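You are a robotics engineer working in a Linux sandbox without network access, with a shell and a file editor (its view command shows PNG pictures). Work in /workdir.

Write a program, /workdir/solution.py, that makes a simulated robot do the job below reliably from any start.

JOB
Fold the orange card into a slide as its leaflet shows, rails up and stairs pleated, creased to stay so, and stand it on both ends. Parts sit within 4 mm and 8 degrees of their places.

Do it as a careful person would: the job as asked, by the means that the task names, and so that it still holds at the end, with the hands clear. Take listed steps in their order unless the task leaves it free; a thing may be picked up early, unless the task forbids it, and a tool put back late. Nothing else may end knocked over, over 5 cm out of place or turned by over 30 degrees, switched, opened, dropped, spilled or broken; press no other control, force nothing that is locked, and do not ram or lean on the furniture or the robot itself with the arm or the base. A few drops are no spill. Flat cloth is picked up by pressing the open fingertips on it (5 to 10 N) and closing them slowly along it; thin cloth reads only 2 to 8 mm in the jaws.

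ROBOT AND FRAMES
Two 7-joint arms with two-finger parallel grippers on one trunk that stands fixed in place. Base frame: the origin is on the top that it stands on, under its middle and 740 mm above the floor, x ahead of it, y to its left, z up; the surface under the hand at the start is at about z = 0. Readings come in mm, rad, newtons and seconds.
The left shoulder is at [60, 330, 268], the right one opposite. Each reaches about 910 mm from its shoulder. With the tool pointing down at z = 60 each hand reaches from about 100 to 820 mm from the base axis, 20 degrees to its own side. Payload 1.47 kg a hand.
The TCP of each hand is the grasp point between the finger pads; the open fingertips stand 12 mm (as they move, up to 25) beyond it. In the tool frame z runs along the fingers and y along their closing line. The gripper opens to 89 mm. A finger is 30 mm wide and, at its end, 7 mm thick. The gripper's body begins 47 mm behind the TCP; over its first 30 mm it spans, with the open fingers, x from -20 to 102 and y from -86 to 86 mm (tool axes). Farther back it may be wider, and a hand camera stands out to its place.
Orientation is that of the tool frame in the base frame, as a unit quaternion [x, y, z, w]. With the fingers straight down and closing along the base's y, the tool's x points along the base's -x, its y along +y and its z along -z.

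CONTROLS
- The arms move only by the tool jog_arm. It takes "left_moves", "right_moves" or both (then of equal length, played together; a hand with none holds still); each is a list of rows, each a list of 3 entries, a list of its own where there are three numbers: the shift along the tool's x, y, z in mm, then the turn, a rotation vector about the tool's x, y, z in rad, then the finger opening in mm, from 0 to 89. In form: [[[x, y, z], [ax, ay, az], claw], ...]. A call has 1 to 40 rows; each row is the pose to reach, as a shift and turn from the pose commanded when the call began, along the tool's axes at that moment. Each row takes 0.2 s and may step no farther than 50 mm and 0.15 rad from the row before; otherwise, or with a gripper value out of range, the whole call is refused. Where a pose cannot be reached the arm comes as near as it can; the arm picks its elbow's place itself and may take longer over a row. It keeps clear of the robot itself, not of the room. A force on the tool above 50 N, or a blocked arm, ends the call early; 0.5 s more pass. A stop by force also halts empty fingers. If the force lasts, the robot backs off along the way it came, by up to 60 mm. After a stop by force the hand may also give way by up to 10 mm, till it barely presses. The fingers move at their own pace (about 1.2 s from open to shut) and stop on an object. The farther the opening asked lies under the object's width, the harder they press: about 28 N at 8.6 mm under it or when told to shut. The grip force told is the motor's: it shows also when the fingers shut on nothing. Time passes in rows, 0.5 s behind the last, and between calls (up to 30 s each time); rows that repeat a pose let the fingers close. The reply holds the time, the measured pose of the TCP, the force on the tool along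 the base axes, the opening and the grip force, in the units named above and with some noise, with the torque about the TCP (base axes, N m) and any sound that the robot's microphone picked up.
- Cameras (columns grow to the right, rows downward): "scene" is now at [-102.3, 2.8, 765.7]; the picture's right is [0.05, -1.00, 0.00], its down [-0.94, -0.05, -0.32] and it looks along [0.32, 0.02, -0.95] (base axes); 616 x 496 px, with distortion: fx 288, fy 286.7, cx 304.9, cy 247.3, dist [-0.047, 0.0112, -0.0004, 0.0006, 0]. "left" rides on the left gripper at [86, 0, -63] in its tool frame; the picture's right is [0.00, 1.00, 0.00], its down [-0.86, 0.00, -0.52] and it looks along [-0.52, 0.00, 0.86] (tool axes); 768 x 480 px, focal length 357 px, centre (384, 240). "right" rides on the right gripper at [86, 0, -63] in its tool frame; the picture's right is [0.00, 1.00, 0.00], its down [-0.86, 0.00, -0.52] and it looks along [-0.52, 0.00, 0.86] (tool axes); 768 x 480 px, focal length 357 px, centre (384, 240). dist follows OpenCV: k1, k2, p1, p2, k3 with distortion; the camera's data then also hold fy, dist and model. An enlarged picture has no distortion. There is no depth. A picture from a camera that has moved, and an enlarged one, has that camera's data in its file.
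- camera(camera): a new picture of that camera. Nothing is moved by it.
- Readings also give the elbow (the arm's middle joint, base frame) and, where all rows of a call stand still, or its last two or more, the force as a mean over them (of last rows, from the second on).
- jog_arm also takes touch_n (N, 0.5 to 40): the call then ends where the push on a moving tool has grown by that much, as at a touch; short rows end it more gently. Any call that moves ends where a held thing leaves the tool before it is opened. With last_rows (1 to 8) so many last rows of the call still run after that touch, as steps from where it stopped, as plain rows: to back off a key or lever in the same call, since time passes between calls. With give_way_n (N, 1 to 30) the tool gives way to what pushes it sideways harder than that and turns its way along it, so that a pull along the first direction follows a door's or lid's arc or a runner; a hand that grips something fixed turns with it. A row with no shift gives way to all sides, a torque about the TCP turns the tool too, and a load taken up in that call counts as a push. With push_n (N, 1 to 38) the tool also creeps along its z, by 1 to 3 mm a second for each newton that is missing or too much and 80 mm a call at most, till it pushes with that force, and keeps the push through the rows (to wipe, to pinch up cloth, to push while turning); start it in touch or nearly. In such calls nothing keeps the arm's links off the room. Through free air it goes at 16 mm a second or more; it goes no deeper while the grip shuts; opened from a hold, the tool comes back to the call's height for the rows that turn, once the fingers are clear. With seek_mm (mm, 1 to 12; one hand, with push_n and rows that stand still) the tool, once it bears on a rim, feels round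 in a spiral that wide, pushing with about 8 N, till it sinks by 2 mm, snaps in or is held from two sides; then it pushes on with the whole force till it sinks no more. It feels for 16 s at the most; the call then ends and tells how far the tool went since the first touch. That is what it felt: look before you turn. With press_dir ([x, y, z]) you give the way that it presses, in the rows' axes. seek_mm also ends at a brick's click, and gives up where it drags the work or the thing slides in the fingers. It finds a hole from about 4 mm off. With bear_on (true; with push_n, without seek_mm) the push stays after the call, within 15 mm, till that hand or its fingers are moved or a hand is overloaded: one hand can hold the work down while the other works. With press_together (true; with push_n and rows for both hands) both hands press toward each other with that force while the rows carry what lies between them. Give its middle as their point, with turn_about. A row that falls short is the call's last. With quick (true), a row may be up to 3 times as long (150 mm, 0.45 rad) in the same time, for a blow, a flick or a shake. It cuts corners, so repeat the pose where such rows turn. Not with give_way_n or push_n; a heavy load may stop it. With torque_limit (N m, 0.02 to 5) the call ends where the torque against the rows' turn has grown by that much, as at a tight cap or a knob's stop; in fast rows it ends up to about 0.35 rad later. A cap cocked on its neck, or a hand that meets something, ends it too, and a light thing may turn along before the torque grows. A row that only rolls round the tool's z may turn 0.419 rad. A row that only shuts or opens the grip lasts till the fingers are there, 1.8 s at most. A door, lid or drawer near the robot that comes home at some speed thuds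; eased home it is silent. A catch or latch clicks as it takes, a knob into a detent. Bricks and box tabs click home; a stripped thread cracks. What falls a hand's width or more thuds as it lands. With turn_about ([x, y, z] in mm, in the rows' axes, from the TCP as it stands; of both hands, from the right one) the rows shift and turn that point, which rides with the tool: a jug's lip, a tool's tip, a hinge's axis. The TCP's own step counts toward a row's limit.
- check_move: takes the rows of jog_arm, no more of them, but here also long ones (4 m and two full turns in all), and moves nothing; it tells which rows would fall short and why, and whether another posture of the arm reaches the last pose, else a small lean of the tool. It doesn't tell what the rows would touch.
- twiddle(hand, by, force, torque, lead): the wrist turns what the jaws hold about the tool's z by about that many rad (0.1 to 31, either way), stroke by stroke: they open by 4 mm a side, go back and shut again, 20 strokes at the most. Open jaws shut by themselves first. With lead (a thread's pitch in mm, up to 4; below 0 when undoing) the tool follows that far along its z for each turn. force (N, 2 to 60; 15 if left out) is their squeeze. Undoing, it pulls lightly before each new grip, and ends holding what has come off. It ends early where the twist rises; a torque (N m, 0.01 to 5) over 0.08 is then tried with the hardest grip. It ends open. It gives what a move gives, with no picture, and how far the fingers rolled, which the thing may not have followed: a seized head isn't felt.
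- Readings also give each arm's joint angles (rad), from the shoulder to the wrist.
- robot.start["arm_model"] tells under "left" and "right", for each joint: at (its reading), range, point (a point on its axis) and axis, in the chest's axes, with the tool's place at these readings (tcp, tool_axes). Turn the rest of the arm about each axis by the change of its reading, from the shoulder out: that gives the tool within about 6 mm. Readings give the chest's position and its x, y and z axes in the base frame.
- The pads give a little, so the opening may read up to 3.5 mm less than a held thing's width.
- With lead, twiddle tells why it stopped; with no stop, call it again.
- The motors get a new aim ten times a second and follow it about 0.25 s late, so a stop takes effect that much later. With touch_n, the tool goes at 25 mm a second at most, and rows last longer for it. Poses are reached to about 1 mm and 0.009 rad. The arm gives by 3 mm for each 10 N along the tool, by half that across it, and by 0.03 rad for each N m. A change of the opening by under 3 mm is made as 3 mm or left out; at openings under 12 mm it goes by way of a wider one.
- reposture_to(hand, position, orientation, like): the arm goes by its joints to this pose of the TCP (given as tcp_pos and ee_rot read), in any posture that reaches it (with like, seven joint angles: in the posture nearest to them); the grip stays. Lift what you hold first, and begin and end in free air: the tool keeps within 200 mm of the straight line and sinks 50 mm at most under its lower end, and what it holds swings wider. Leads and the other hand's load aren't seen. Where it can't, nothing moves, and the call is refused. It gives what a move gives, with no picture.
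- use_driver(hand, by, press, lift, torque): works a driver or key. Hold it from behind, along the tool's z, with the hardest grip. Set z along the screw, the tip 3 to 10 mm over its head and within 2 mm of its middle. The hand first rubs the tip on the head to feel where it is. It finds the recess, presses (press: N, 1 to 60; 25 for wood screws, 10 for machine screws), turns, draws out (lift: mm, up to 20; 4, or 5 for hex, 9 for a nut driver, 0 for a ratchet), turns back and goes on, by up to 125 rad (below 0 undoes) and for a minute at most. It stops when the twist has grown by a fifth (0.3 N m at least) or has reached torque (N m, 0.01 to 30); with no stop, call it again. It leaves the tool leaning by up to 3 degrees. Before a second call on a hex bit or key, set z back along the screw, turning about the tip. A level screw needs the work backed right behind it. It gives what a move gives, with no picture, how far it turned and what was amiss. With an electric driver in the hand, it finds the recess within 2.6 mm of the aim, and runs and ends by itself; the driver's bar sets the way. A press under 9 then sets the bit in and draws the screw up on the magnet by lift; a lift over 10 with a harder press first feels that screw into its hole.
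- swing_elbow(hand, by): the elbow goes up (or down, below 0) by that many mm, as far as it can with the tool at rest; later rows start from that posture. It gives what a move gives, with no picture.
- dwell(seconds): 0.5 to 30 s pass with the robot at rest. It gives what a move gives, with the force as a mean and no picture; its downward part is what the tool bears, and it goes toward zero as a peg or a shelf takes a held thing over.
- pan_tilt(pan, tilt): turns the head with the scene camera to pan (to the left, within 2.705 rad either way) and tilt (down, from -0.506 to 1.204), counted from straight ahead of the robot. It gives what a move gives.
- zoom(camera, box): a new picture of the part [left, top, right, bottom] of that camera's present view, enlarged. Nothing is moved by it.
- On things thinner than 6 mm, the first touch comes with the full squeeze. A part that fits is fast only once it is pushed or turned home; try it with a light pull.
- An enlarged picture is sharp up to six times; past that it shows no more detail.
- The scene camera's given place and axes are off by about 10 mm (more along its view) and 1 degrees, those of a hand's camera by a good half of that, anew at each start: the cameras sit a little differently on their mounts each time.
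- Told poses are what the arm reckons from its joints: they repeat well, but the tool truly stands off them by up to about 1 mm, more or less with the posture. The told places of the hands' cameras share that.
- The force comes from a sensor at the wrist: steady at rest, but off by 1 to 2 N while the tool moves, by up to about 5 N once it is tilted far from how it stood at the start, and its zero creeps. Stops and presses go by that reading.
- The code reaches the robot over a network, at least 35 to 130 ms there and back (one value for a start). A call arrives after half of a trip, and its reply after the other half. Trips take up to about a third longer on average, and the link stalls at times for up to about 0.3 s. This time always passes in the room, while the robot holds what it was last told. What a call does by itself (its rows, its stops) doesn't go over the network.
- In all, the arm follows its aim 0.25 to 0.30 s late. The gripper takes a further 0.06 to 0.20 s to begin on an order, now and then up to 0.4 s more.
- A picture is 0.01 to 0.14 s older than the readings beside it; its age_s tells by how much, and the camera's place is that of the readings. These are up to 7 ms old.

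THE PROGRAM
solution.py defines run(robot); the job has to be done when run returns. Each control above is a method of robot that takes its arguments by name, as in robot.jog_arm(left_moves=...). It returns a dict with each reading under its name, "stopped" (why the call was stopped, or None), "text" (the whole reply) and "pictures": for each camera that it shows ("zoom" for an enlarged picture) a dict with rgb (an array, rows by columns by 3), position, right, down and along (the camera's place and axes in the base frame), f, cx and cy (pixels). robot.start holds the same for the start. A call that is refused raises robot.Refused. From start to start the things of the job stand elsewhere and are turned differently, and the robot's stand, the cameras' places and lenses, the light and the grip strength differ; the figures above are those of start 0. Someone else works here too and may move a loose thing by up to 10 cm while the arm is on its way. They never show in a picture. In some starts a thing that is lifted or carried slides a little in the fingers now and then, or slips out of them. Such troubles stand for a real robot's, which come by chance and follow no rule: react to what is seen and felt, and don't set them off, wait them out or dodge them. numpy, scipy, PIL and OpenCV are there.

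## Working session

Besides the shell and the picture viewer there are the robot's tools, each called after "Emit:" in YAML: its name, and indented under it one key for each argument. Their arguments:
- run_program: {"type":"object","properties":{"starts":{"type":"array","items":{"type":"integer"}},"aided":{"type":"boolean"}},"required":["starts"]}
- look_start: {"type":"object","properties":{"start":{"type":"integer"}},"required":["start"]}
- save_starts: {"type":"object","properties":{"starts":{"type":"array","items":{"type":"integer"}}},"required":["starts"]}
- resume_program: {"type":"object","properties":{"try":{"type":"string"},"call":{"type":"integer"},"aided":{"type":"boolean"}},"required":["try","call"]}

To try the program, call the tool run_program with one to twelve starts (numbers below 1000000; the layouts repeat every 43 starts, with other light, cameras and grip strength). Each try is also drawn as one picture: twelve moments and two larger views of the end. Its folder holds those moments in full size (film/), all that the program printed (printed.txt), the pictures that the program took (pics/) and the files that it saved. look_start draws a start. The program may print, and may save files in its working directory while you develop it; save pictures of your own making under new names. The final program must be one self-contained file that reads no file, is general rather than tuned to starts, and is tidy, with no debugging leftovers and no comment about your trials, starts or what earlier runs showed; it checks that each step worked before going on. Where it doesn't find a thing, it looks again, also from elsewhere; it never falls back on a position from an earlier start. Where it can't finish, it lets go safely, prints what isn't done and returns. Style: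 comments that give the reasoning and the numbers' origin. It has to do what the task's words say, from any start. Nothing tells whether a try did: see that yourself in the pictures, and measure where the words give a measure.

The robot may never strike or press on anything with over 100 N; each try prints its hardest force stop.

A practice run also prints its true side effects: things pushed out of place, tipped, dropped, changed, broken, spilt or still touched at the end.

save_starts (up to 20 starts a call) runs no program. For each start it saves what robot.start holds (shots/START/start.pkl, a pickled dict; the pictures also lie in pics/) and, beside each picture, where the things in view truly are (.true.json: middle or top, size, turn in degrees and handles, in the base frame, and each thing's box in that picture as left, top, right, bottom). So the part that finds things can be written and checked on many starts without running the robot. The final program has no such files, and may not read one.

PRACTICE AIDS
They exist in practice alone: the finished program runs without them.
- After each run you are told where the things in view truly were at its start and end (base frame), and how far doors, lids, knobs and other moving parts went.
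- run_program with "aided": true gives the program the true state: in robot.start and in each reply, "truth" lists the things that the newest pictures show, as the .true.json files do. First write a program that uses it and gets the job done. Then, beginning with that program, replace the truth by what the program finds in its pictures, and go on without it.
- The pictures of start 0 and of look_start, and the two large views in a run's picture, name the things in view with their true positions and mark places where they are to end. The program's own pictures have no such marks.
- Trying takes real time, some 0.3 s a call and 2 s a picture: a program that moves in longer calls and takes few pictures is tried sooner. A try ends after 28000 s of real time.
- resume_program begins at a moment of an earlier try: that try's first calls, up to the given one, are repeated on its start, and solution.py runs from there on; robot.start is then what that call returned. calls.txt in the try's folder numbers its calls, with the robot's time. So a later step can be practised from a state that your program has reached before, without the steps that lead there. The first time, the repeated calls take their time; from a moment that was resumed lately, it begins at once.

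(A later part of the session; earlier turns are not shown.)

Emit:
run_program:
  starts: [4,7,8,10,11,12,13,15,17,18,24,30]
  aided: true

```text
start 4: the program ran to its end; ended at 657 s after 307 calls; force stops 0; side effects: none; picture: runs/059_start4/film.png
truly, at the start (base frame, mm): orange card slide middle [221.0, 336.0, 1.0], turned 11.0 degrees; slide leaflet middle [274.0, -44.0, 133.0], turned -133.0 degrees; orange card slide middle riser middle [411.0, 373.0, 1.0], turned to -0.0 degrees (shut -94.0, open 0.0); orange card slide upper tread middle [384.0, 367.0, 1.0], turned to -0.0 degrees (shut 94.0, open 0.0); orange card slide lower tread middle [439.0, 378.0, 1.0], turned to -0.0 degrees (shut 94.0, open 0.0); orange card slide top riser middle [356.0, 362.0, 1.0], turned to -0.0 degrees (shut -94.0, open 0.0); orange card slide bottom riser middle [466.0, 383.0, 1.0], turned to -0.0 degrees (shut -94.0, open 0.0); orange card slide platform middle [321.0, 355.0, 1.0], turned to -0.0 degrees (shut -42.0, open 0.0); orange card slide near rail middle [228.0, 305.0, 1.0], turned to 0.0 degrees (shut 92.0, open 0.0)
truly, at the end (base frame, mm): orange card slide middle [374.0, 359.0, 45.0], turned 29.0 degrees; orange card slide platform middle [451.0, 402.0, 86.0], turned to -43.5 degrees (shut -42.0, open 0.0); orange card slide top riser middle [470.0, 412.0, 68.0], turned to -81.0 degrees (shut -94.0, open 0.0); orange card slide upper tread middle [482.0, 419.0, 53.0], turned to 89.2 degrees (shut 94.0, open 0.0); orange card slide middle riser middle [496.0, 426.0, 39.0], turned to -81.9 degrees (shut -94.0, open 0.0); orange card slide lower tread middle [510.0, 434.0, 26.0], turned to 88.5 degrees (shut 94.0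, open 0.0); orange card slide far rail middle [359.0, 379.0, 53.0], turned to 89.4 degrees (shut 92.0, open 0.0); orange card slide near rail middle [382.0, 336.0, 53.0], turned to 89.2 degrees (shut 92.0, open 0.0)
truly, parts that move: orange card slide middle riser turns from -94 (shut) to 0 (open) degrees: -0 at the start, -140 to 0.7 on the way, -81.9 at the end; orange card slide upper tread turns from 94 (shut) to 0 (open) degrees: -0 at the start, -2 to 154.7 on the way, 89.2 at the end; orange card slide lower tread turns from 94 (shut) to 0 (open) degrees: -0 at the start, -0.2 to 151.6 on the way, 88.5 at the end; orange card slide top riser turns from -94 (shut) to 0 (open) degrees: -0 at the start, -139.6 to -0 on the way, -81 at the end; orange card slide bottom riser turns from -94 (shut) to 0 (open) degrees: -0 at the start, -140 to 1.9 on the way, -83.4 at the end; orange card slide platform turns from -42 (shut) to 0 (open) degrees: -0 at the start, -79.4 to 0.1 on the way, -43.5 at the end; orange card slide near rail turns from 92 (shut) to 0 (open) degrees: 0 at the start, 0 to 149.7 on the way, 89.2 at the end; orange card slide far rail turns from 92 (shut) to 0 (open) degrees: 0 at the start, -0.1 to 149.9 on the way, 89.4 at the end

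start 7: the program ran to its end; ended at 710 s after 338 calls; force stops 0; side effects: none; picture: runs/059_start7/film.png
truly, at the start (base frame, mm): orange card slide middle [124.0, 27.0, 1.0], turned -117.0 degrees; slide leaflet middle [366.0, -76.0, 133.0], turned -80.0 degrees; orange card slide far rail middle [153.0, 12.0, 1.0], turned to 0.0 degrees (shut 92.0, open 0.0); orange card slide platform middle [78.0, -64.0, 1.0], turned to -0.0 degrees (shut -42.0, open 0.0)
truly, at the end (base frame, mm): orange card slide middle [239.0, 344.0, 45.0], turned -53.0 degrees; water chute middle [438.0, -567.0, 48.0], turned -90.0 degrees; beaded lane line middle [375.0, -575.0, 23.0], turned -90.0 degrees; wooden parts holder middle [410.0, -575.0, 44.0], turned -90.0 degrees; slide tower middle [275.0, -580.0, 41.0], turned -90.0 degrees
truly, parts that move: orange card slide far rail turns from 92 (shut) to 0 (open) degrees: 0 at the start, 0 to 150.8 on the way, 89.9 at the end; orange card slide platform turns from -42 (shut) to 0 (open) degrees: -0 at the start, -79 to 0.1 on the way, -43.6 at the end; orange card slide near rail turns from 92 (shut) to 0 (open) degrees: 0 at the start, -0.6 to 158.3 on the way, 94.4 at the end; orange card slide top riser turns from -94 (shut) to 0 (open) degrees: -0 at the start, -140 to -0 on the way, -81.6 at the end; orange card slide upper tread turns from 94 (shut) to 0 (open) degrees: -0 at the start, -1.1 to 154 on the way, 88.6 at the end; orange card slide middle riser turns from -94 (shut) to 0 (open) degrees: -0 at the start, -140 to 1.5 on the way, -82.2 at the end; orange card slide lower tread turns from 94 (shut) to 0 (open) degrees: -0 at the start, -0.2 to 151.7 on the way, 89.6 at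 the end; orange card slide bottom riser turns from -94 (shut) to 0 (open) degrees: -0 at the start, -140 to 0.9 on the way, -83.4 at the end

start 8: the program ran to its end; ended at 751 s after 353 calls; force stops 0; side effects: none; picture: runs/059_start8/film.png
truly, at the start (base frame, mm): orange card slide middle [109.0, 43.0, 1.0], turned -104.0 degrees; slide leaflet middle [348.0, -21.0, 133.0], turned -103.0 degrees; orange card slide far rail middle [141.0, 35.0, 1.0], turned to 0.0 degrees (shut 92.0, open 0.0)
truly, at the end (base frame, mm): orange card slide middle [216.0, 449.0, 45.0], turned -83.0 degrees; water chute middle [388.0, -617.0, 48.0], turned -90.0 degrees; wooden parts holder middle [360.0, -625.0, 44.0], turned -90.0 degrees; beaded lane line middle [325.0, -625.0, 23.0], turned -90.0 degrees
truly, parts that move: orange card slide far rail turns from 92 (shut) to 0 (open) degrees: 0 at the start, 0 to 150.2 on the way, 89.6 at the end; orange card slide platform turns from -42 (shut) to 0 (open) degrees: -0 at the start, -79.2 to 0.1 on the way, -43.5 at the end; orange card slide near rail turns from 92 (shut) to 0 (open) degrees: 0 at the start, -0.4 to 149.6 on the way, 89.2 at the end; orange card slide upper tread turns from 94 (shut) to 0 (open) degrees: -0 at the start, -1.1 to 155.6 on the way, 89.2 at the end; orange card slide middle riser turns from -94 (shut) to 0 (open) degrees: -0 at the start, -140 to 2.5 on the way, -82 at the end; orange card slide top riser turns from -94 (shut) to 0 (open) degrees: -0 at the start, -139.9 to 0.1 on the way, -81.2 at the end; orange card slide lower tread turns from 94 (shut) to 0 (open) degrees: -0 at the start, -0.2 to 152.6 on the way, 90.1 at the end; orange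 card slide bottom riser turns from -94 (shut) to 0 (open) degrees: -0 at the start, -140 to 1.3 on the way, -83.4 at the end

start 10: the program ran to its end; ended at 632 s after 300 calls; force stops 0; side effects: none; picture: runs/059_start10/film.png
truly, at the start (base frame, mm): orange card slide middle [120.0, -80.0, 1.0], turned -82.0 degrees; slide leaflet middle [410.0, -19.0, 133.0], turned -90.0 degrees; water chute middle [438.0, -717.0, 48.0], turned -90.0 degrees; tower staircase middle [275.0, -650.0, 35.0], turned -90.0 degrees; beaded lane line middle [375.0, -725.0, 23.0], turned -90.0 degrees; wooden parts holder middle [410.0, -725.0, 44.0], turned -90.0 degrees; slide tower middle [275.0, -730.0, 41.0], turned -90.0 degrees; orange card slide far rail middle [153.0, -77.0, 1.0], turned to 0.0 degrees (shut 92.0, open 0.0); wire ladder middle [283.0, -805.0, 24.0], turned -90.0 degrees; orange card slide platform middle [134.0, -181.0, 1.0], turned to -0.0 degrees (shut -42.0, open 0.0)
truly, at the end (base frame, mm): orange card slide middle [89.0, -514.0, 46.0], turned -108.0 degrees; water chute middle [438.0, -717.0, 48.0], turned -90.0 degrees
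truly, parts that move: orange card slide far rail turns from 92 (shut) to 0 (open) degrees: 0 at the start, 0 to 150.5 on the way, 89.7 at the end; orange card slide platform turns from -42 (shut) to 0 (open) degrees: -0 at the start, -78.8 to 0.4 on the way, -43.7 at the end; orange card slide near rail turns from 92 (shut) to 0 (open) degrees: 0 at the start, -0.4 to 149.6 on the way, 89.2 at the end; orange card slide top riser turns from -94 (shut) to 0 (open) degrees: -0 at the start, -140 to -0 on the way, -81.8 at the end; orange card slide upper tread turns from 94 (shut) to 0 (open) degrees: -0 at the start, -1.4 to 154.3 on the way, 88.2 at the end; orange card slide middle riser turns from -94 (shut) to 0 (open) degrees: -0 at the start, -140 to 1.6 on the way, -82.4 at the end; orange card slide lower tread turns from 94 (shut) to 0 (open) degrees: -0 at the start, -0.2 to 151 on the way, 88.8 at the end; orange card slide bottom riser turns from -94 (shut) to 0 (open) degrees: -0 at the start, -140 to 1.1 on the way, -83.4 at the end

start 11: the program ran to its end; ended at 659 s after 306 calls; force stops 0; side effects: none; picture: runs/059_start11/film.png
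truly, at the start (base frame, mm): orange card slide middle [133.0, -7.0, 1.0], turned -70.0 degrees; slide leaflet middle [360.0, -170.0, 133.0], turned -80.0 degrees; water chute middle [438.0, -667.0, 48.0], turned -90.0 degrees; orange card slide far rail middle [164.0, 3.0, 1.0], turned to 0.0 degrees (shut 92.0, open 0.0); orange card slide bottom riser middle [218.0, -243.0, 1.0], turned to -0.0 degrees (shut -94.0, open 0.0); wooden parts holder middle [410.0, -675.0, 44.0], turned -90.0 degrees; orange card slide lower tread middle [209.0, -216.0, 1.0], turned to -0.0 degrees (shut 94.0, open 0.0); orange card slide middle riser middle [199.0, -190.0, 1.0], turned to -0.0 degrees (shut -94.0, open 0.0); tower staircase middle [275.0, -600.0, 35.0], turned -90.0 degrees; beaded lane line middle [375.0, -675.0, 23.0], turned -90.0 degrees; orange card slide near rail middle [103.0, -19.0, 1.0], turned to 0.0 degrees (shut 92.0, open 0.0); orange card slide upper tread middle [190.0, -164.0, 1.0], turned to -0.0 degrees (shut 94.0, open 0.0)
truly, at the end (base frame, mm): orange card slide middle [216.0, 373.0, 45.0], turned -87.0 degrees; water chute middle [438.0, -667.0, 48.0], turned -90.0 degrees; beaded lane line middle [375.0, -675.0, 23.0], turned -90.0 degrees; wooden parts holder middle [410.0, -675.0, 44.0], turned -90.0 degrees
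truly, parts that move: orange card slide far rail turns from 92 (shut) to 0 (open) degrees: 0 at the start, 0 to 146.3 on the way, 87.1 at the end; orange card slide bottom riser turns from -94 (shut) to 0 (open) degrees: -0 at the start, -140 to 0.6 on the way, -83.4 at the end; orange card slide lower tread turns from 94 (shut) to 0 (open) degrees: -0 at the start, -0.2 to 150.3 on the way, 88.7 at the end; orange card slide middle riser turns from -94 (shut) to 0 (open) degrees: -0 at the start, -140 to 1.8 on the way, -82.2 at the end; orange card slide near rail turns from 92 (shut) to 0 (open) degrees: 0 at the start, -0.9 to 149.3 on the way, 89 at the end; orange card slide upper tread turns from 94 (shut) to 0 (open) degrees: -0 at the start, -0.7 to 153.7 on the way, 88.5 at the end; orange card slide platform turns from -42 (shut) to 0 (open) degrees: -0 at the start, -79 to 0.1 on the way, -43.5 at the end; orange card slide top riser turns from -94 (shut) to 0 (open) degrees: -0 at the start, -140 to -0 on the way, -81.5 at the end

start 12: the program ran to its end; ended at 649 s after 302 calls; force stops 0; side effects: none; picture: runs/059_start12/film.png
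truly, at the start (base frame, mm): orange card slide middle [134.0, -11.0, 1.0], turned -70.0 degrees; slide leaflet middle [368.0, -93.0, 133.0], turned -72.0 degrees; orange card slide lower tread middle [210.0, -220.0, 1.0], turned to -0.0 degrees (shut 94.0, open 0.0); orange card slide bottom riser middle [219.0, -246.0, 1.0], turned to -0.0 degrees (shut -94.0, open 0.0); orange card slide middle riser middle [200.0, -193.0, 1.0], turned to -0.0 degrees (shut -94.0, open 0.0); orange card slide upper tread middle [191.0, -167.0, 1.0], turned to -0.0 degrees (shut 94.0, open 0.0); orange card slide top riser middle [181.0, -141.0, 1.0], turned to -0.0 degrees (shut -94.0, open 0.0); orange card slide platform middle [169.0, -107.0, 1.0], turned to -0.0 degrees (shut -42.0, open 0.0); orange card slide far rail middle [165.0, -1.0, 1.0], turned to 0.0 degrees (shut 92.0, open 0.0); orange card slide near rail middle [104.0, -23.0, 1.0], turned to 0.0 degrees (shut 92.0, open 0.0)
truly, at the end (base frame, mm): orange card slide middle [288.0, 342.0, 45.0], turned -63.0 degrees; water chute middle [438.0, -617.0, 48.0], turned -90.0 degrees; beaded lane line middle [375.0, -625.0, 23.0], turned -90.0 degrees; wooden parts holder middle [410.0, -625.0, 44.0], turned -90.0 degrees
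truly, parts that move: orange card slide lower tread turns from 94 (shut) to 0 (open) degrees: -0 at the start, -0.2 to 152 on the way, 89.7 at the end; orange card slide bottom riser turns from -94 (shut) to 0 (open) degrees: -0 at the start, -140 to 0.9 on the way, -83.4 at the end; orange card slide middle riser turns from -94 (shut) to 0 (open) degrees: -0 at the start, -140 to 1.1 on the way, -81.8 at the end; orange card slide upper tread turns from 94 (shut) to 0 (open) degrees: -0 at the start, -1.4 to 154.5 on the way, 88.9 at the end; orange card slide top riser turns from -94 (shut) to 0 (open) degrees: -0 at the start, -140 to -0 on the way, -81 at the end; orange card slide platform turns from -42 (shut) to 0 (open) degrees: -0 at the start, -78.9 to -0 on the way, -43.1 at the end; orange card slide far rail turns from 92 (shut) to 0 (open) degrees: 0 at the start, -0.1 to 156.1 on the way, 93.2 at the end; orange card slide near rail turns from 92 (shut) to 0 (open) degrees: 0 at the start, -0.2 to 150.6 on the way, 89.8 at the end

start 13: the program ran to its end; ended at 750 s after 350 calls; force stops 0; side effects: none; picture: runs/059_start13/film.png
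truly, at the start (base frame, mm): orange card slide middle [109.0, 47.0, 1.0], turned -106.0 degrees; slide leaflet middle [422.0, 103.0, 133.0], turned -108.0 degrees; orange card slide far rail middle [140.0, 38.0, 1.0], turned to 0.0 degrees (shut 92.0, open 0.0); orange card slide near rail middle [78.0, 55.0, 1.0], turned to 0.0 degrees (shut 92.0, open 0.0); orange card slide platform middle [82.0, -51.0, 1.0], turned to -0.0 degrees (shut -42.0, open 0.0); orange card slide top riser middle [72.0, -86.0, 1.0], turned to -0.0 degrees (shut -94.0, open 0.0); orange card slide upper tread middle [64.0, -113.0, 1.0], turned to -0.0 degrees (shut 94.0, open 0.0)
truly, at the end (base frame, mm): orange card slide middle [211.0, -261.0, 45.0], turned 55.0 degrees; water chute middle [388.0, -617.0, 48.0], turned -90.0 degrees; wooden parts holder middle [360.0, -625.0, 44.0], turned -90.0 degrees; beaded lane line middle [325.0, -625.0, 23.0], turned -90.0 degrees
truly, parts that move: orange card slide far rail turns from 92 (shut) to 0 (open) degrees: 0 at the start, 0 to 146 on the way, 87 at the end; orange card slide near rail turns from 92 (shut) to 0 (open) degrees: 0 at the start, -0.5 to 151.4 on the way, 90.3 at the end; orange card slide platform turns from -42 (shut) to 0 (open) degrees: -0 at the start, -78.7 to 0.2 on the way, -43 at the end; orange card slide top riser turns from -94 (shut) to 0 (open) degrees: -0 at the start, -140 to -0 on the way, -81.1 at the end; orange card slide upper tread turns from 94 (shut) to 0 (open) degrees: -0 at the start, -0.7 to 155.4 on the way, 89.6 at the end; orange card slide middle riser turns from -94 (shut) to 0 (open) degrees: -0 at the start, -140 to 2.3 on the way, -81.9 at the end; orange card slide lower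 tread turns from 94 (shut) to 0 (open) degrees: -0 at the start, -0.2 to 150.7 on the way, 88.9 at the end; orange card slide bottom riser turns from -94 (shut) to 0 (open) degrees: -0 at the start, -140 to 1.4 on the way, -83.4 at the end

start 15: the program ran to its end; ended at 383 s after 298 calls; force stops 0; side effects: none; picture: runs/059_start15/film.png
truly, at the start (base frame, mm): orange card slide middle [110.0, 168.0, 1.0], turned 59.0 degrees; slide leaflet middle [441.0, 122.0, 133.0], turned -79.0 degrees; orange card slide middle riser middle [210.0, 335.0, 1.0], turned to -0.0 degrees (shut -94.0, open 0.0); orange card slide upper tread middle [195.0, 311.0, 1.0], turned to -0.0 degrees (shut 94.0, open 0.0); orange card slide top riser middle [181.0, 287.0, 1.0], turned to -0.0 degrees (shut -94.0, open 0.0); orange card slide near rail middle [139.0, 152.0, 1.0], turned to 0.0 degrees (shut 92.0, open 0.0)
truly, at the end (base frame, mm): orange card slide middle [128.0, 159.0, 1.0], turned 60.0 degrees; orange card slide platform middle [179.0, 247.0, 1.0], turned to 0.0 degrees (shut -42.0, open 0.0); orange card slide top riser middle [197.0, 278.0, 1.0], turned to 0.0 degrees (shut -94.0, open 0.0); orange card slide upper tread middle [211.0, 302.0, 1.0], turned to 0.0 degrees (shut 94.0, open 0.0); orange card slide middle riser middle [225.0, 327.0, 1.0], turned to 0.0 degrees (shut -94.0, open 0.0); orange card slide near rail middle [156.0, 143.0, 1.0], turned to -0.0 degrees (shut 92.0, open 0.0); orange card slide far rail middle [100.0, 176.0, 1.0], turned to -0.0 degrees (shut 92.0, open 0.0); orange card slide lower tread middle [239.0, 351.0, 1.0], turned to -0.0 degrees (shut 94.0, open 0.0); orange card slide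 bottom riser middle [253.0, 375.0, 1.0], turned to -0.0 degrees (shut -94.0, open 0.0); slide leaflet middle [441.0, 122.0, 133.0], turned -79.0 degrees
truly, parts that move: orange card slide middle riser turns from -94 (shut) to 0 (open) degrees: -0 at the start, -0 to -0 on the way, 0 at the end; orange card slide upper tread turns from 94 (shut) to 0 (open) degrees: -0 at the start, -0 to -0 on the way, 0 at the end; orange card slide top riser turns from -94 (shut) to 0 (open) degrees: -0 at the start, -0 to -0 on the way, 0 at the end; orange card slide near rail turns from 92 (shut) to 0 (open) degrees: 0 at the start, 0 to 0 on the way, -0 at the end; orange card slide lower tread turns from 94 (shut) to 0 (open) degrees: -0 at the start, -0 to -0 on the way, -0 at the end; orange card slide bottom riser turns from -94 (shut) to 0 (open) degrees: -0 at the start, -0 to -0 on the way, -0 at the end; orange card slide platform turns from -42 (shut) to 0 (open) degrees: -0 at the start, -0 to -0 on the way, 0 at the end; orange card slide far rail turns from 92 (shut) to 0 (open) degrees: 0 at the start, 0 to 0 on the way, -0 at the end
FAILED Trouble('the right hand did not get through: 20 mm, 0.01 rad short')

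start 17: the program ran to its end; ended at 659 s after 314 calls; force stops 0; side effects: none; picture: runs/059_start17/film.png
truly, at the start (base frame, mm): orange card slide middle [142.0, -19.0, 1.0], turned -82.0 degrees; slide leaflet middle [454.0, -41.0, 133.0], turned -97.0 degrees; orange card slide bottom riser middle [179.0, -267.0, 1.0], turned to -0.0 degrees (shut -94.0, open 0.0); orange card slide lower tread middle [175.0, -239.0, 1.0], turned to -0.0 degrees (shut 94.0, open 0.0); orange card slide middle riser middle [171.0, -211.0, 1.0], turned to -0.0 degrees (shut -94.0, open 0.0); orange card slide upper tread middle [167.0, -183.0, 1.0], turned to -0.0 degrees (shut 94.0, open 0.0); orange card slide top riser middle [162.0, -156.0, 1.0], turned to -0.0 degrees (shut -94.0, open 0.0); orange card slide platform middle [157.0, -120.0, 1.0], turned to -0.0 degrees (shut -42.0, open 0.0); orange card slide far rail middle [174.0, -15.0, 1.0], turned to 0.0 degrees (shut 92.0, open 0.0)
truly, at the end (base frame, mm): orange card slide middle [191.0, 396.0, 45.0], turned -81.0 degrees; water chute middle [438.0, -667.0, 48.0], turned -90.0 degrees; beaded lane line middle [375.0, -675.0, 23.0], turned -90.0 degrees; wooden parts holder middle [410.0, -675.0, 44.0], turned -90.0 degrees
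truly, parts that move: orange card slide bottom riser turns from -94 (shut) to 0 (open) degrees: -0 at the start, -140 to 1.3 on the way, -83.3 at the end; orange card slide lower tread turns from 94 (shut) to 0 (open) degrees: -0 at the start, -0.2 to 149.4 on the way, 88.2 at the end; orange card slide middle riser turns from -94 (shut) to 0 (open) degrees: -0 at the start, -140 to 3.3 on the way, -81.9 at the end; orange card slide upper tread turns from 94 (shut) to 0 (open) degrees: -0 at the start, -1 to 156 on the way, 89.6 at the end; orange card slide top riser turns from -94 (shut) to 0 (open) degrees: -0 at the start, -140 to -0 on the way, -81.1 at the end; orange card slide platform turns from -42 (shut) to 0 (open) degrees: -0 at the start, -78.4 to 0.7 on the way, -42.9 at the end; orange card slide far rail turns from 92 (shut) to 0 (open) degrees: 0 at the start, 0 to 152.3 on the way, 90.9 at the end; orange card slide near rail turns from 92 (shut) to 0 (open) degrees: 0 at the start, 0 to 147.5 on the way, 87.9 at the end

start 18: the program ran to its end; ended at 124 s after 94 calls; force stops 0; side effects: none; picture: runs/059_start18/film.png
truly, at the start (base frame, mm): orange card slide middle [104.0, 106.0, 1.0], turned 71.0 degrees; slide leaflet middle [411.0, 73.0, 133.0], turned -106.0 degrees; orange card slide near rail middle [135.0, 96.0, 1.0], turned to 0.0 degrees (shut 92.0, open 0.0); orange card slide bottom riser middle [184.0, 343.0, 1.0], turned to -0.0 degrees (shut -94.0, open 0.0); orange card slide lower tread middle [175.0, 316.0, 1.0], turned to -0.0 degrees (shut 94.0, open 0.0)
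truly, at the end (base frame, mm): orange card slide middle [20.0, 133.0, 1.0], turned 49.0 degrees; orange card slide platform middle [87.0, 209.0, 1.0], turned to -0.0 degrees (shut -42.0, open 0.0); orange card slide top riser middle [111.0, 236.0, 1.0], turned to 0.0 degrees (shut -94.0, open 0.0); orange card slide upper tread middle [129.0, 258.0, 1.0], turned to -0.0 degrees (shut 94.0, open 0.0); orange card slide far rail middle [-4.0, 155.0, 1.0], turned to 0.0 degrees (shut 92.0, open 0.0); orange card slide near rail middle [45.0, 112.0, 1.0], turned to 0.0 degrees (shut 92.0, open 0.0); orange card slide middle riser middle [148.0, 279.0, 1.0], turned to 0.0 degrees (shut -94.0, open 0.0); orange card slide lower tread middle [166.0, 300.0, 1.0], turned to 0.0 degrees (shut 94.0, open 0.0); orange card slide bottom riser middle [185.0, 321.0, 1.0], turned to -0.0 degrees (shut -94.0, open 0.0); slide leaflet middle [411.0, 73.0, 133.0], turned -106.0 degrees
truly, parts that move: orange card slide near rail turns from 92 (shut) to 0 (open) degrees: 0 at the start, 0 to 0 on the way, 0 at the end; orange card slide bottom riser turns from -94 (shut) to 0 (open) degrees: -0 at the start, -0 to -0 on the way, -0 at the end; orange card slide lower tread turns from 94 (shut) to 0 (open) degrees: -0 at the start, -0 to -0 on the way, 0 at the end; orange card slide middle riser turns from -94 (shut) to 0 (open) degrees: -0 at the start, -0 to -0 on the way, 0 at the end; orange card slide upper tread turns from 94 (shut) to 0 (open) degrees: -0 at the start, -0 to -0 on the way, -0 at the end; orange card slide top riser turns from -94 (shut) to 0 (open) degrees: -0 at the start, -0 to -0 on the way, 0 at the end; orange card slide platform turns from -42 (shut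) to 0 (open) degrees: -0 at the start, -0 to -0 on the way, -0 at the end; orange card slide far rail turns from 92 (shut) to 0 (open) degrees: 0 at the start, 0 to 0 on the way, 0 at the end
FAILED Trouble('the card does not get to the edge')

start 24: the program ran to its end; ended at 920 s after 441 calls; force stops 0; side effects: none; picture: runs/059_start24/film.png
truly, at the start (base frame, mm): orange card slide middle [125.0, -4.0, 1.0], turned -87.0 degrees; slide leaflet middle [357.0, -43.0, 133.0], turned -71.0 degrees; orange card slide far rail middle [157.0, -3.0, 1.0], turned to 0.0 degrees (shut 92.0, open 0.0); orange card slide top riser middle [133.0, -142.0, 1.0], turned to -0.0 degrees (shut -94.0, open 0.0); orange card slide upper tread middle [135.0, -170.0, 1.0], turned to -0.0 degrees (shut 94.0, open 0.0); orange card slide platform middle [131.0, -106.0, 1.0], turned to -0.0 degrees (shut -42.0, open 0.0); orange card slide middle riser middle [136.0, -198.0, 1.0], turned to -0.0 degrees (shut -94.0, open 0.0); orange card slide lower tread middle [138.0, -226.0, 1.0], turned to -0.0 degrees (shut 94.0, open 0.0); orange card slide bottom riser middle [140.0, -254.0, 1.0], turned to -0.0 degrees (shut -94.0, open 0.0); orange card slide near rail middle [92.0, -7.0, 1.0], turned to 0.0 degrees (shut 92.0, open 0.0)
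truly, at the end (base frame, mm): orange card slide middle [203.0, 397.0, 46.0], turned -77.0 degrees; water chute middle [438.0, -667.0, 48.0], turned -90.0 degrees; beaded lane line middle [375.0, -675.0, 23.0], turned -90.0 degrees; wooden parts holder middle [410.0, -675.0, 44.0], turned -90.0 degrees
truly, parts that move: orange card slide far rail turns from 92 (shut) to 0 (open) degrees: 0 at the start, -1.1 to 165.6 on the way, 99.1 at the end; orange card slide top riser turns from -94 (shut) to 0 (open) degrees: -0 at the start, -140 to -0 on the way, -81.3 at the end; orange card slide upper tread turns from 94 (shut) to 0 (open) degrees: -0 at the start, -3.8 to 152.1 on the way, 87.3 at the end; orange card slide platform turns from -42 (shut) to 0 (open) degrees: -0 at the start, -79.4 to 0.1 on the way, -43.7 at the end; orange card slide middle riser turns from -94 (shut) to 0 (open) degrees: -0 at the start, -140 to 6.8 on the way, -82 at the end; orange card slide lower tread turns from 94 (shut) to 0 (open) degrees: -0 at the start, -0.2 to 151 on the way, 88.8 at the end; orange card slide bottom riser turns from -94 (shut) to 0 (open) degrees: -0 at the start, -135.5 to 2.3 on the way, -80.3 at the end; orange card slide near rail turns from 92 (shut) to 0 (open) degrees: 0 at the start, 0 to 147.5 on the way, 87.9 at the end

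start 30: the program ran to its end; ended at 656 s after 305 calls; force stops 0; side effects: none; picture: runs/059_start30/film.png
truly, at the start (base frame, mm): orange card slide middle [222.0, 311.0, 1.0], turned 52.0 degrees; slide leaflet middle [351.0, 59.0, 133.0], turned -154.0 degrees; orange card slide middle riser middle [341.0, 465.0, 1.0], turned to -0.0 degrees (shut -94.0, open 0.0); orange card slide lower tread middle [358.0, 487.0, 1.0], turned to -0.0 degrees (shut 94.0, open 0.0); orange card slide upper tread middle [324.0, 443.0, 1.0], turned to -0.0 degrees (shut 94.0, open 0.0); orange card slide bottom riser middle [375.0, 509.0, 1.0], turned to -0.0 degrees (shut -94.0, open 0.0); orange card slide top riser middle [306.0, 421.0, 1.0], turned to -0.0 degrees (shut -94.0, open 0.0); orange card slide platform middle [284.0, 392.0, 1.0], turned to -0.0 degrees (shut -42.0, open 0.0); orange card slide far rail middle [197.0, 332.0, 1.0], turned to 0.0 degrees (shut 92.0, open 0.0); orange card slide near rail middle [248.0, 292.0, 1.0], turned to 0.0 degrees (shut 92.0, open 0.0)
truly, at the end (base frame, mm): orange card slide middle [417.0, 399.0, 46.0], turned 43.0 degrees; orange card slide platform middle [482.0, 459.0, 87.0], turned to -43.3 degrees (shut -42.0, open 0.0); orange card slide top riser middle [497.0, 474.0, 70.0], turned to -81.6 degrees (shut -94.0, open 0.0); orange card slide upper tread middle [507.0, 483.0, 55.0], turned to 87.8 degrees (shut 94.0, open 0.0); orange card slide middle riser middle [518.0, 493.0, 40.0], turned to -82.4 degrees (shut -94.0, open 0.0); orange card slide far rail middle [398.0, 414.0, 53.0], turned to 87.5 degrees (shut 92.0, open 0.0); orange card slide lower tread middle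 [529.0, 504.0, 27.0], turned to 87.9 degrees (shut 94.0, open 0.0); orange card slide near rail middle [431.0, 378.0, 53.0], turned to 88.5 degrees (shut 92.0, open 0.0); orange card slide bottom riser middle [541.0, 515.0, 14.0], turned to -83.4 degrees (shut -94.0, open 0.0)
truly, parts that move: orange card slide middle riser turns from -94 (shut) to 0 (open) degrees: -0 at the start, -140 to 0.8 on the way, -82.4 at the end; orange card slide lower tread turns from 94 (shut) to 0 (open) degrees: -0 at the start, -0.4 to 149.6 on the way, 87.9 at the end; orange card slide upper tread turns from 94 (shut) to 0 (open) degrees: -0 at the start, -1.2 to 153.1 on the way, 87.8 at the end; orange card slide bottom riser turns from -94 (shut) to 0 (open) degrees: -0 at the start, -140 to 1.2 on the way, -83.4 at the end; orange card slide top riser turns from -94 (shut) to 0 (open) degrees: -0 at the start, -140 to -0 on the way, -81.6 at the end; orange card slide platform turns from -42 (shut) to 0 (open) degrees: -0 at the start, -78.2 to 0.1 on the way, -43.3 at the end; orange card slide far rail turns from 92 (shut) to 0 (open) degrees: 0 at the start, 0 to 146.9 on the way, 87.5 at the end; orange card slide near rail turns from 92 (shut) to 0 (open) degrees: 0 at the start, -1.2 to 148.5 on the way, 88.5 at the end
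```

```bash
cd /workdir; for n in 15 18; do echo == $n; grep -v "^ fit\|^     folds" runs/059_start$n/log.txt | cut -c1-150 | uniq -c | tail -32; done
```

```text
== 15
      1 > relocate [] t154 call 122
      1 > study ['left'] t165 call 130
      1 > study ['right'] t182 call 144
      1   plan cpu 0
      1 > survey [] t209 call 167
      1 > relocate [] t219 call 173
      1 > study ['left'] t230 call 181
      1 > study ['right'] t250 call 196
      1   plan cpu 0
      1 > survey [] t275 call 217
      1 > relocate [] t286 call 223
      1 > study ['left'] t298 call 231
      1 > study ['right'] t319 call 248
      1   plan cpu 2
      1    stroke right 1 90 n 3 from [69.6 99.2] 59 to [84.4 89.6] 55 over -180
      1    stroke right 1 171 n 13 from [84.4 89.6] 55 to [-115.8  152.1] 7 over 22
      1 > shove [] t340 call 268
      1   plan cpu 1
      1    stroke right 1 171 n 13 from [88.5 90.3] 60 to [-118.9  135.7] 12 over 24
      1 > shove [] t374 call 289
      1    text: 
      1 Traceback (most recent call last):
      1     try: f(robot)
      1   File "solution.py", line 1691, in run
      1     fetch(rig)
      1   File "solution.py", line 1200, in fetch
      1     seen = shove(rig, strokes[0])
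      1   File "solution.py", line 1155, in shove
      1     rig.go(hand, stroke.landing(5, frame), mm=8)
      1     raise Trouble(f'the {hand.side} hand did not get through: {stopped or f"{far:.0f} mm, {wide:.2f} rad short"}')
      1 <run_path>.Trouble: the right hand did not get through: 20 mm, 0.01 rad short
      1 
== 18
      1   plan cpu 0
      1    stroke right -1 171 n 6 from [-33.2  72.3] 49 to [-124.7   86.6] 33 over 22
      1 > shove [] t124 call 94
      1   plan cpu 0
      1    stroke right -1 171 n 6 from [-33.2  72.3] 49 to [-124.7   86.6] 33 over 22
      1 > shove [] t124 call 94
      1   plan cpu 0
      1    stroke right -1 171 n 6 from [-33.2  72.3] 49 to [-124.7   86.6] 33 over 22
      1 > shove [] t124 call 94
      1   plan cpu 0
      1    stroke right -1 171 n 6 from [-33.2  72.3] 49 to [-124.7   86.6] 33 over 22
      1 > shove [] t124 call 94
      1   plan cpu 0
      1    stroke right -1 171 n 6 from [-33.2  72.3] 49 to [-124.7   86.6] 33 over 22
      1 > shove [] t124 call 94
      1   plan cpu 0
      1    stroke right -1 171 n 6 from [-33.2  72.3] 49 to [-124.7   86.6] 33 over 22
      1 > shove [] t124 call 94
      1   plan cpu 0
      1    stroke right -1 171 n 6 from [-33.2  72.3] 49 to [-124.7   86.6] 33 over 22
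      1 > shove [] t124 call 94
      1   plan cpu 0
      1    stroke right -1 171 n 6 from [-33.2  72.3] 49 to [-124.7   86.6] 33 over 22
      1 > shove [] t124 call 94
      1 Traceback (most recent call last):
      1     try: f(robot)
      1   File "solution.py", line 1691, in run
      1     fetch(rig)
      1   File "solution.py", line 1205, in fetch
      1     raise Trouble('the card does not get to the edge')
      1 <run_path>.Trouble: the card does not get to the edge
      1 
```

```bash
cd /workdir; sed -n '/^> take/,$p' runs/059_start24/log.txt | cut -c1-150 | tail -48; grep -c "^> shove" runs/059_start*/log.txt | tr '\n' ' '
```

```text
> take ['left', -1] t396 call 225
 fit31 t437 n1 match 0.99 moved [-0.5  0.9 -0. ] [-0.   0.  -0.1] chute err [ 0.2  0.2 -0.1] end err [-0.3  0.2  0.5]
> __init__ [<<run_path>.Rig object at 0x7f0eda45a120>] t446 call 253
 fit32 t490 n4 match 0.97 moved [-3.7 -4.4  0.1] [-0.2  0.2  6.1] chute err [ 0.5 -0.8  0.1] end err [ 0.8 -0.4 -0.1]
[array([ 1.6, -0.6, -0.5,  2.3, -2.1,  0.5, -0.3]), array([-0.9, -0.6,  0.3,  1.5,  0.9,  2. , -1. ])] [ 330. -110.  530.]
> start_rail [1] t490 call 280
> crease_rail [1] t528 call 293
 fit33 t565 n2 match 0.97 moved [0.6 2.9 0.4] [ 0.4  0.  -1. ] chute err [1.9 0.4 1.4] end err [2.5 0.6 1.9]
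     folds [ -0.5  -0.2  -0.1   0.   -0.   -0.1 101.   -0. ] true [-0.5, 0.0, -0.0, 0.0, -0.0, -0.0, 99.3, 0.2]
> start_rail [-1] t565 call 307
> crease_rail [-1] t601 call 320
 fit34 t638 n2 match 0.98 moved [-0.1 -0.5  0.3] [0.4 0.1 0. ] chute err [1.3 0.4 1.1] end err [2.5 1.1 1.7]
     folds [ -0.4  -0.2  -0.1   0.   -0.   -0.1 100.7  90.5] true [-0.5, -0.0, -0.0, 0.0, -0.0, -0.0, 99.1, 87.9]
> bend_platform [] t638 call 334
> __init__ [<<run_path>.Rig object at 0x7f0eda45a120>] t673 call 343
 fit35 t697 n1 match 1.00 moved [ 1.5 -2.4  0.2] [ 0.   0.  -0.3] chute err [ 2.4 -2.7  0.4] end err [ 2.8 -3.8  1.1]
     folds [-48.2  -0.1   0.3   0.1  -0.   -0.1 100.7  90.5] true [-48.5, -0.2, 0.0, 0.0, -0.0, -0.0, 99.1, 87.9]
[array([-2.1,  0.4,  2.1,  2. ,  1.2,  1.5, -0.2]), array([-0.8, -0.6,  1. ,  2.1,  2.1,  1.6, -0.1])]
> pleat [1] t697 call 360
 fit36 t728 n1 match 1.00 moved [-1.4  0.2  0.9] [0.1 0.3 0.6] chute err [ 1.5 -1.4  0.1] end err [ 0.4 -0.9  0.6]
     folds [-48.9 -83.5  -0.2  -0.2  -0.   -0.  100.7  90.5] true [-48.5, -82.6, -1.5, -0.1, -0.0, -0.0, 99.1, 87.9]
> pleat [2] t728 call 369
 fit37 t759 n1 match 1.00 moved [-0.8  0.8  0.4] [-0.4  0.1 -0. ] chute err [ 0.7 -0.8  0.1] end err [0.2 0.5 0. ]
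     folds [-49.1 -86.   87.6   0.1   0.   -0.  100.7  90.5] true [-48.5, -85.8, 86.6, 0.9, -0.0, -0.0, 99.1, 87.9]
> pleat [3] t759 call 378
 fit38 t789 n1 match 1.00 moved [ 0.  -0.5  0.2] [-0.   0.1  0.1] chute err [ 0.7 -1.1  0.1] end err [ 0.5 -0.7  0.2]
     folds [-49.2 -83.6  79.8 -79.7  -0.    0.1 100.7  90.5] true [-48.5, -83.9, 79.1, -79.6, -0.0, -0.0, 99.1, 87.9]
> pleat [4] t789 call 387
 fit39 t823 n1 match 1.00 moved [-0.4  0.6  0.1] [-0.1  0.  -0.1] chute err [ 0.4 -0.8  0.1] end err [ 0.1 -0.4 -0.4]
     folds [-49.3 -85.1  86.3 -79.5  88.2   0.1 100.7  90.5] true [-48.5, -86.5, 87.7, -80.5, 89.0, -0.0, 99.1, 87.9]
> pleat [5] t823 call 397
 fit40 t859 n1 match 1.00 moved [ 0.3 -0.3  0.1] [0.  0.  0.1] chute err [ 0.4 -0.9  0.1] end err [ 0.3 -0.5 -0. ]
     folds [-49.3 -85.5  87.4 -83.1  87.3 -82.2 100.7  90.5] true [-48.4, -86.3, 88.0, -84.5, 88.8, -80.4, 99.1, 87.9]
> hand_over [182.0] t859 call 407
 fit41 t869 n1 match 1.00 moved [-1.2  3.   0.2] [ 0.4  0.2 -0.5] chute err [-0.8  1.8  3.2] end err [-0.5  1.2  3.6]
     folds [-48.5 -86.2  87.7 -83.6  87.8 -79.6 100.7  90.5] true [-48.4, -86.2, 87.9, -84.5, 88.8, -80.4, 99.1, 87.9]
> stand [] t877 call 417
 fit42 t895 n1 match 1.00 moved [-0.3  0.8 -0.2] [0.1 0.  0. ] chute err [ 3.   0.2 -0. ] end err [1.  0.7 0.2]
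     folds [-48.6 -85.4  87.6 -83.4  88.  -79.6 100.7  90.5] true [-48.1, -85.0, 87.4, -84.0, 88.8, -80.4, 99.1, 87.9]
 fit43 t909 n1 match 0.98 moved [ 3.7 -1.1 -4.2] [ 0.1 -0.3  0.6] chute err [ 0.9  1.4 -0.7] end err [-0.7  0.6 -1.5]
     folds [-43.8 -80.6  86.9 -81.7  87.6 -79.3 100.7  90.5] true [-43.7, -81.3, 87.3, -82.0, 88.8, -80.3, 99.1, 87.9]
DONE 919.6
runs/059_start10/log.txt:1 runs/059_start11/log.txt:1 runs/059_start12/log.txt:1 runs/059_start13/log.txt:2 runs/059_start15/log.txt:2 runs/059_start17/log.txt:1 runs/059_start18/log.txt:14 runs/059_start24/log.txt:7 runs/059_start30/log.txt:1 runs/059_start4/log.txt:1 runs/059_start7/log.txt:2 runs/059_start8/log.txt:3 
```

```bash
cd /workdir; for n in 18 24 8; do echo == $n; sed -n '/plan cpu/,/^> take/p' runs/059_start$n/log.txt | cut -c1-130 | grep -v "plan cpu" | sed 's/ end err.*//' | head -$((n==18?12:44)); done; grep -n "short" runs/059_start15/calls.txt | head -3; tail -3 runs/059_start15/calls.txt | cut -c1-400
```

```text
== 18
   stroke right -1 171 n 12 from [77.4 29.9] 72 to [-124.8  115.4] 28 over 22
> shove [] t84 call 69
 fit9 t108 n1 match 1.00 moved [ 0.3 -1.1  0. ] [ 0.   0.  -0.1] chute err [-0.2 -0.3 -0.2]
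 fit10 t110 n1 match 1.00 moved [-0.3 -0.   0. ] [ 0. -0. -0.] chute err [-0.2 -0.6 -0.2]
   text: 
 fit11 t124 n1 match 1.00 moved [ -3.1 -13.8  -0. ] [0.  0.  4.6] chute err [-0.6 -0.5 -0.1]
   stroke right -1 171 n 6 from [-33.2  72.3] 49 to [-124.7   86.6] 33 over 22
> shove [] t124 call 94
   stroke right -1 171 n 6 from [-33.2  72.3] 49 to [-124.7   86.6] 33 over 22
> shove [] t124 call 94
   stroke right -1 171 n 6 from [-33.2  72.3] 49 to [-124.7   86.6] 33 over 22
> shove [] t124 call 94
== 24
   stroke left 1 171 n 12 from [119.7  75.2] -86 to [ 47.  179.8] -54 over -145
   stroke right 1 50 n 37 from [ 47.  179.8] -54 to [ 82.6 238.5] -74 over -176
   stroke right 1 171 n 10 from [ 82.6 238.5] -74 to [-121.5  234.3] -38 over 22
> shove [] t100 call 79
 fit9 t143 n1 match 0.99 moved [-0.4  0.1 -0.2] [ 0.  -0.   0.3] chute err [ 0.2 -0.3 -0.2]
 fit10 t145 n1 match 0.98 moved [-0.5  0.  -0.1] [-0.   0.1  0. ] chute err [ 0.2  0.2 -0.4]
 fit11 t161 n1 match 1.00 moved [19.4 -5.8  0. ] [-0.  -0.  -5.5] chute err [ 0.4 -1.1  0.1]
> relocate [] t161 call 100
 fit12 t180 n3 match 0.99 moved [0.9 2.2 0. ] [ 0.  -0.  -0.1] chute err [ 0.2 -0.1 -0.1]
   stroke right -1 50 n 16 from [ 52.3 161.2] -60 to [ 72.2 191. ] -64 over -168
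   stroke right 1 50 n 36 from [ 72.2 191. ] -64 to [112.9 242.8] -84 over -203
   stroke right -1 171 n 13 from [112.9 242.8] -84 to [-123.9  252.8] -40 over 25
> shove [] t180 call 114
 fit13 t213 n1 match 0.99 moved [ 1.1 -0.9  0. ] [-0.   0.   0.1] chute err [-0.  -1.5 -0.1]
 fit14 t215 n1 match 0.97 moved [ 0.2  0.2 -0. ] [-0.  0.  0.] chute err [ 0.3 -1.5 -0.1]
 fit15 t234 n1 match 1.00 moved [8.2 5.8 0.1] [ 0.  -0.1 -5.6] chute err [ 0.1 -1.3 -0.7]
   stroke right 1 50 n 44 from [ 80.2 186.7] -70 to [ 67.4 236.6] -74 over -161
   stroke right -1 171 n 9 from [ 67.4 236.6] -74 to [-121.2  231. ] -42 over 22
> shove [] t234 call 136
 fit16 t258 n1 match 1.00 moved [0.5 0.7 0. ] [-0.  -0.  -0.1] chute err [ 0.8 -1.5 -0.7]
 fit17 t260 n1 match 1.00 moved [0.5 0.2 0. ] [-0. -0.  0.] chute err [ 1.2 -1.8 -0.6]
 fit18 t297 n1 match 1.00 moved [16.6 -1.6 -0.1] [-0.  -0.   3.5] chute err [ 0.8 -0.9 -0.2]
   stroke right 1 50 n 5 from [ 70.1 221.1] -70 to [107.6 227.5] -86 over -197
   stroke right -1 171 n 12 from [107.6 227.5] -86 to [-121.4  246.3] -42 over 22
> shove [] t297 call 158
 fit19 t305 n1 match 1.00 moved [ 0.2  0.1 -0.1] [-0.  0.  0.] chute err [ 0.9 -1.1 -0.3]
 fit20 t307 n1 match 1.00 moved [ 0.1  0.2 -0.1] [-0. -0.  0.] chute err [ 1.2 -1.1 -0.3]
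 fit21 t318 n1 match 1.00 moved [ 3.3 -2.3 -0.1] [-0.  0.  3.] chute err [ 0.7 -0.8 -0.2]
   stroke right 1 50 n 2 from [105.9 224.6] -83 to [121.3 226.3] -87 over -210
   stroke right -1 171 n 13 from [121.3 226.3] -87 to [-125.2  254.4] -43 over 26
> shove [] t318 call 173
 fit22 t326 n1 match 1.00 moved [-0.1  0.2 -0.1] [0. 0. 0.] chute err [ 1.  -0.7 -0.3]
 fit23 t328 n1 match 1.00 moved [ 0.  -0.  -0.1] [-0. -0. -0.] chute err [ 0.9 -0.8 -0.3]
 fit24 t338 n1 match 1.00 moved [ 1.7 -0.3 -0.1] [-0.   0.   0.1] chute err [ 1.2 -1.4 -0.1]
   stroke right 1 50 n 3 from [119.7 224.4] -87 to [147.1 225.9] -91 over -235
   stroke right -1 171 n 14 from [147.1 225.9] -91 to [-121.8  254.2] -43 over 23
> shove [] t338 call 188
 fit25 t347 n1 match 1.00 moved [-0.6 -0.  -0.1] [0. 0. 0.] chute err [ 1.1 -0.8 -0.2]
 fit26 t349 n1 match 1.00 moved [ 0.2  0.2 -0.1] [-0. -0. -0.] chute err [ 1.3 -1.  -0.3]
 fit27 t359 n1 match 1.00 moved [ 2.9  3.8 -0.1] [-0.  0. -4.] chute err [ 0.8 -0.6 -0.2]
   stroke right 1 171 n 16 from [150.  223.2] -94 to [-128.2  235.2] -38 over 29
> shove [] t359 call 203
 fit28 t375 n1 match 1.00 moved [ 0.1 -0.6 -0.1] [-0. -0. -0.] chute err [ 0.2 -0.6 -0.3]
 fit29 t376 n1 match 1.00 moved [-1.1  0.2 -0.1] [-0.  0.  0.] chute err [ 0.5  0.5 -0.4]
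== 8
   stroke left 1 245 n 6 from [127.9 121. ] -104 to [202.4 101.2] -108 over -335
   stroke right -1 171 n 25 from [202.4 101.2] -108 to [-173.3  226.1] -28 over 22
> shove [] t104 call 78
 fit9 t138 n1 match 1.00 moved [-0.9 -0.5 -0.1] [ 0.  -0.  -0.1] chute err [-0.6  1.3 -0.2]
 fit10 t140 n1 match 1.00 moved [-1.3 -0.3 -0. ] [-0.  0.  0.] chute err [-0.5  2.6 -0.2]
 fit11 t152 n1 match 0.99 moved [ -1.2 -17.9  -0.1] [ 0.  -0.   3.9] chute err [-0.8  0.1 -0.3]
   stroke left -1 171 n 13 from [185.5 107.7] -104 to [129.1 250.9] -84 over -271
   stroke left -1 171 n 20 from [129.1 250.9] -84 to [-177.3  167.4] -12 over 29
> shove [] t152 call 100
 fit12 t177 n1 match 1.00 moved [0.  0.8 0. ] [-0. -0.  0.] chute err [-0.  -0.2 -0.2]
 fit13 t179 n1 match 1.00 moved [-0.1  0.   0.1] [ 0. -0. -0.] chute err [ 0.  -0.  -0.1]
 fit14 t196 n1 match 1.00 moved [-1.5 -1.6  0. ] [-0.   0.1  0.7] chute err [-0.   0.4 -0. ]
   stroke left -1 171 n 15 from [126.5 252.8] -83 to [-177.8  194.3] -27 over 27
> shove [] t196 call 120
 fit15 t216 n1 match 1.00 moved [0.4 0.2 0. ] [-0.  0. -0.] chute err [ 0.1  0.  -0.1]
 fit16 t218 n1 match 1.00 moved [-0.3  0.2 -0. ] [-0.  0.  0.] chute err [ 0.4  0.3 -0.1]
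 fit17 t236 n1 match 0.99 moved [-2.9 12.7  0. ] [ 0.   0.1 -4. ] chute err [-0.9  0.9 -0.1]
> take ['left', 1] t236 call 145
296 382.4 s jog_arm
297 382.4 s camera
298 383.3 s jog_arm
```

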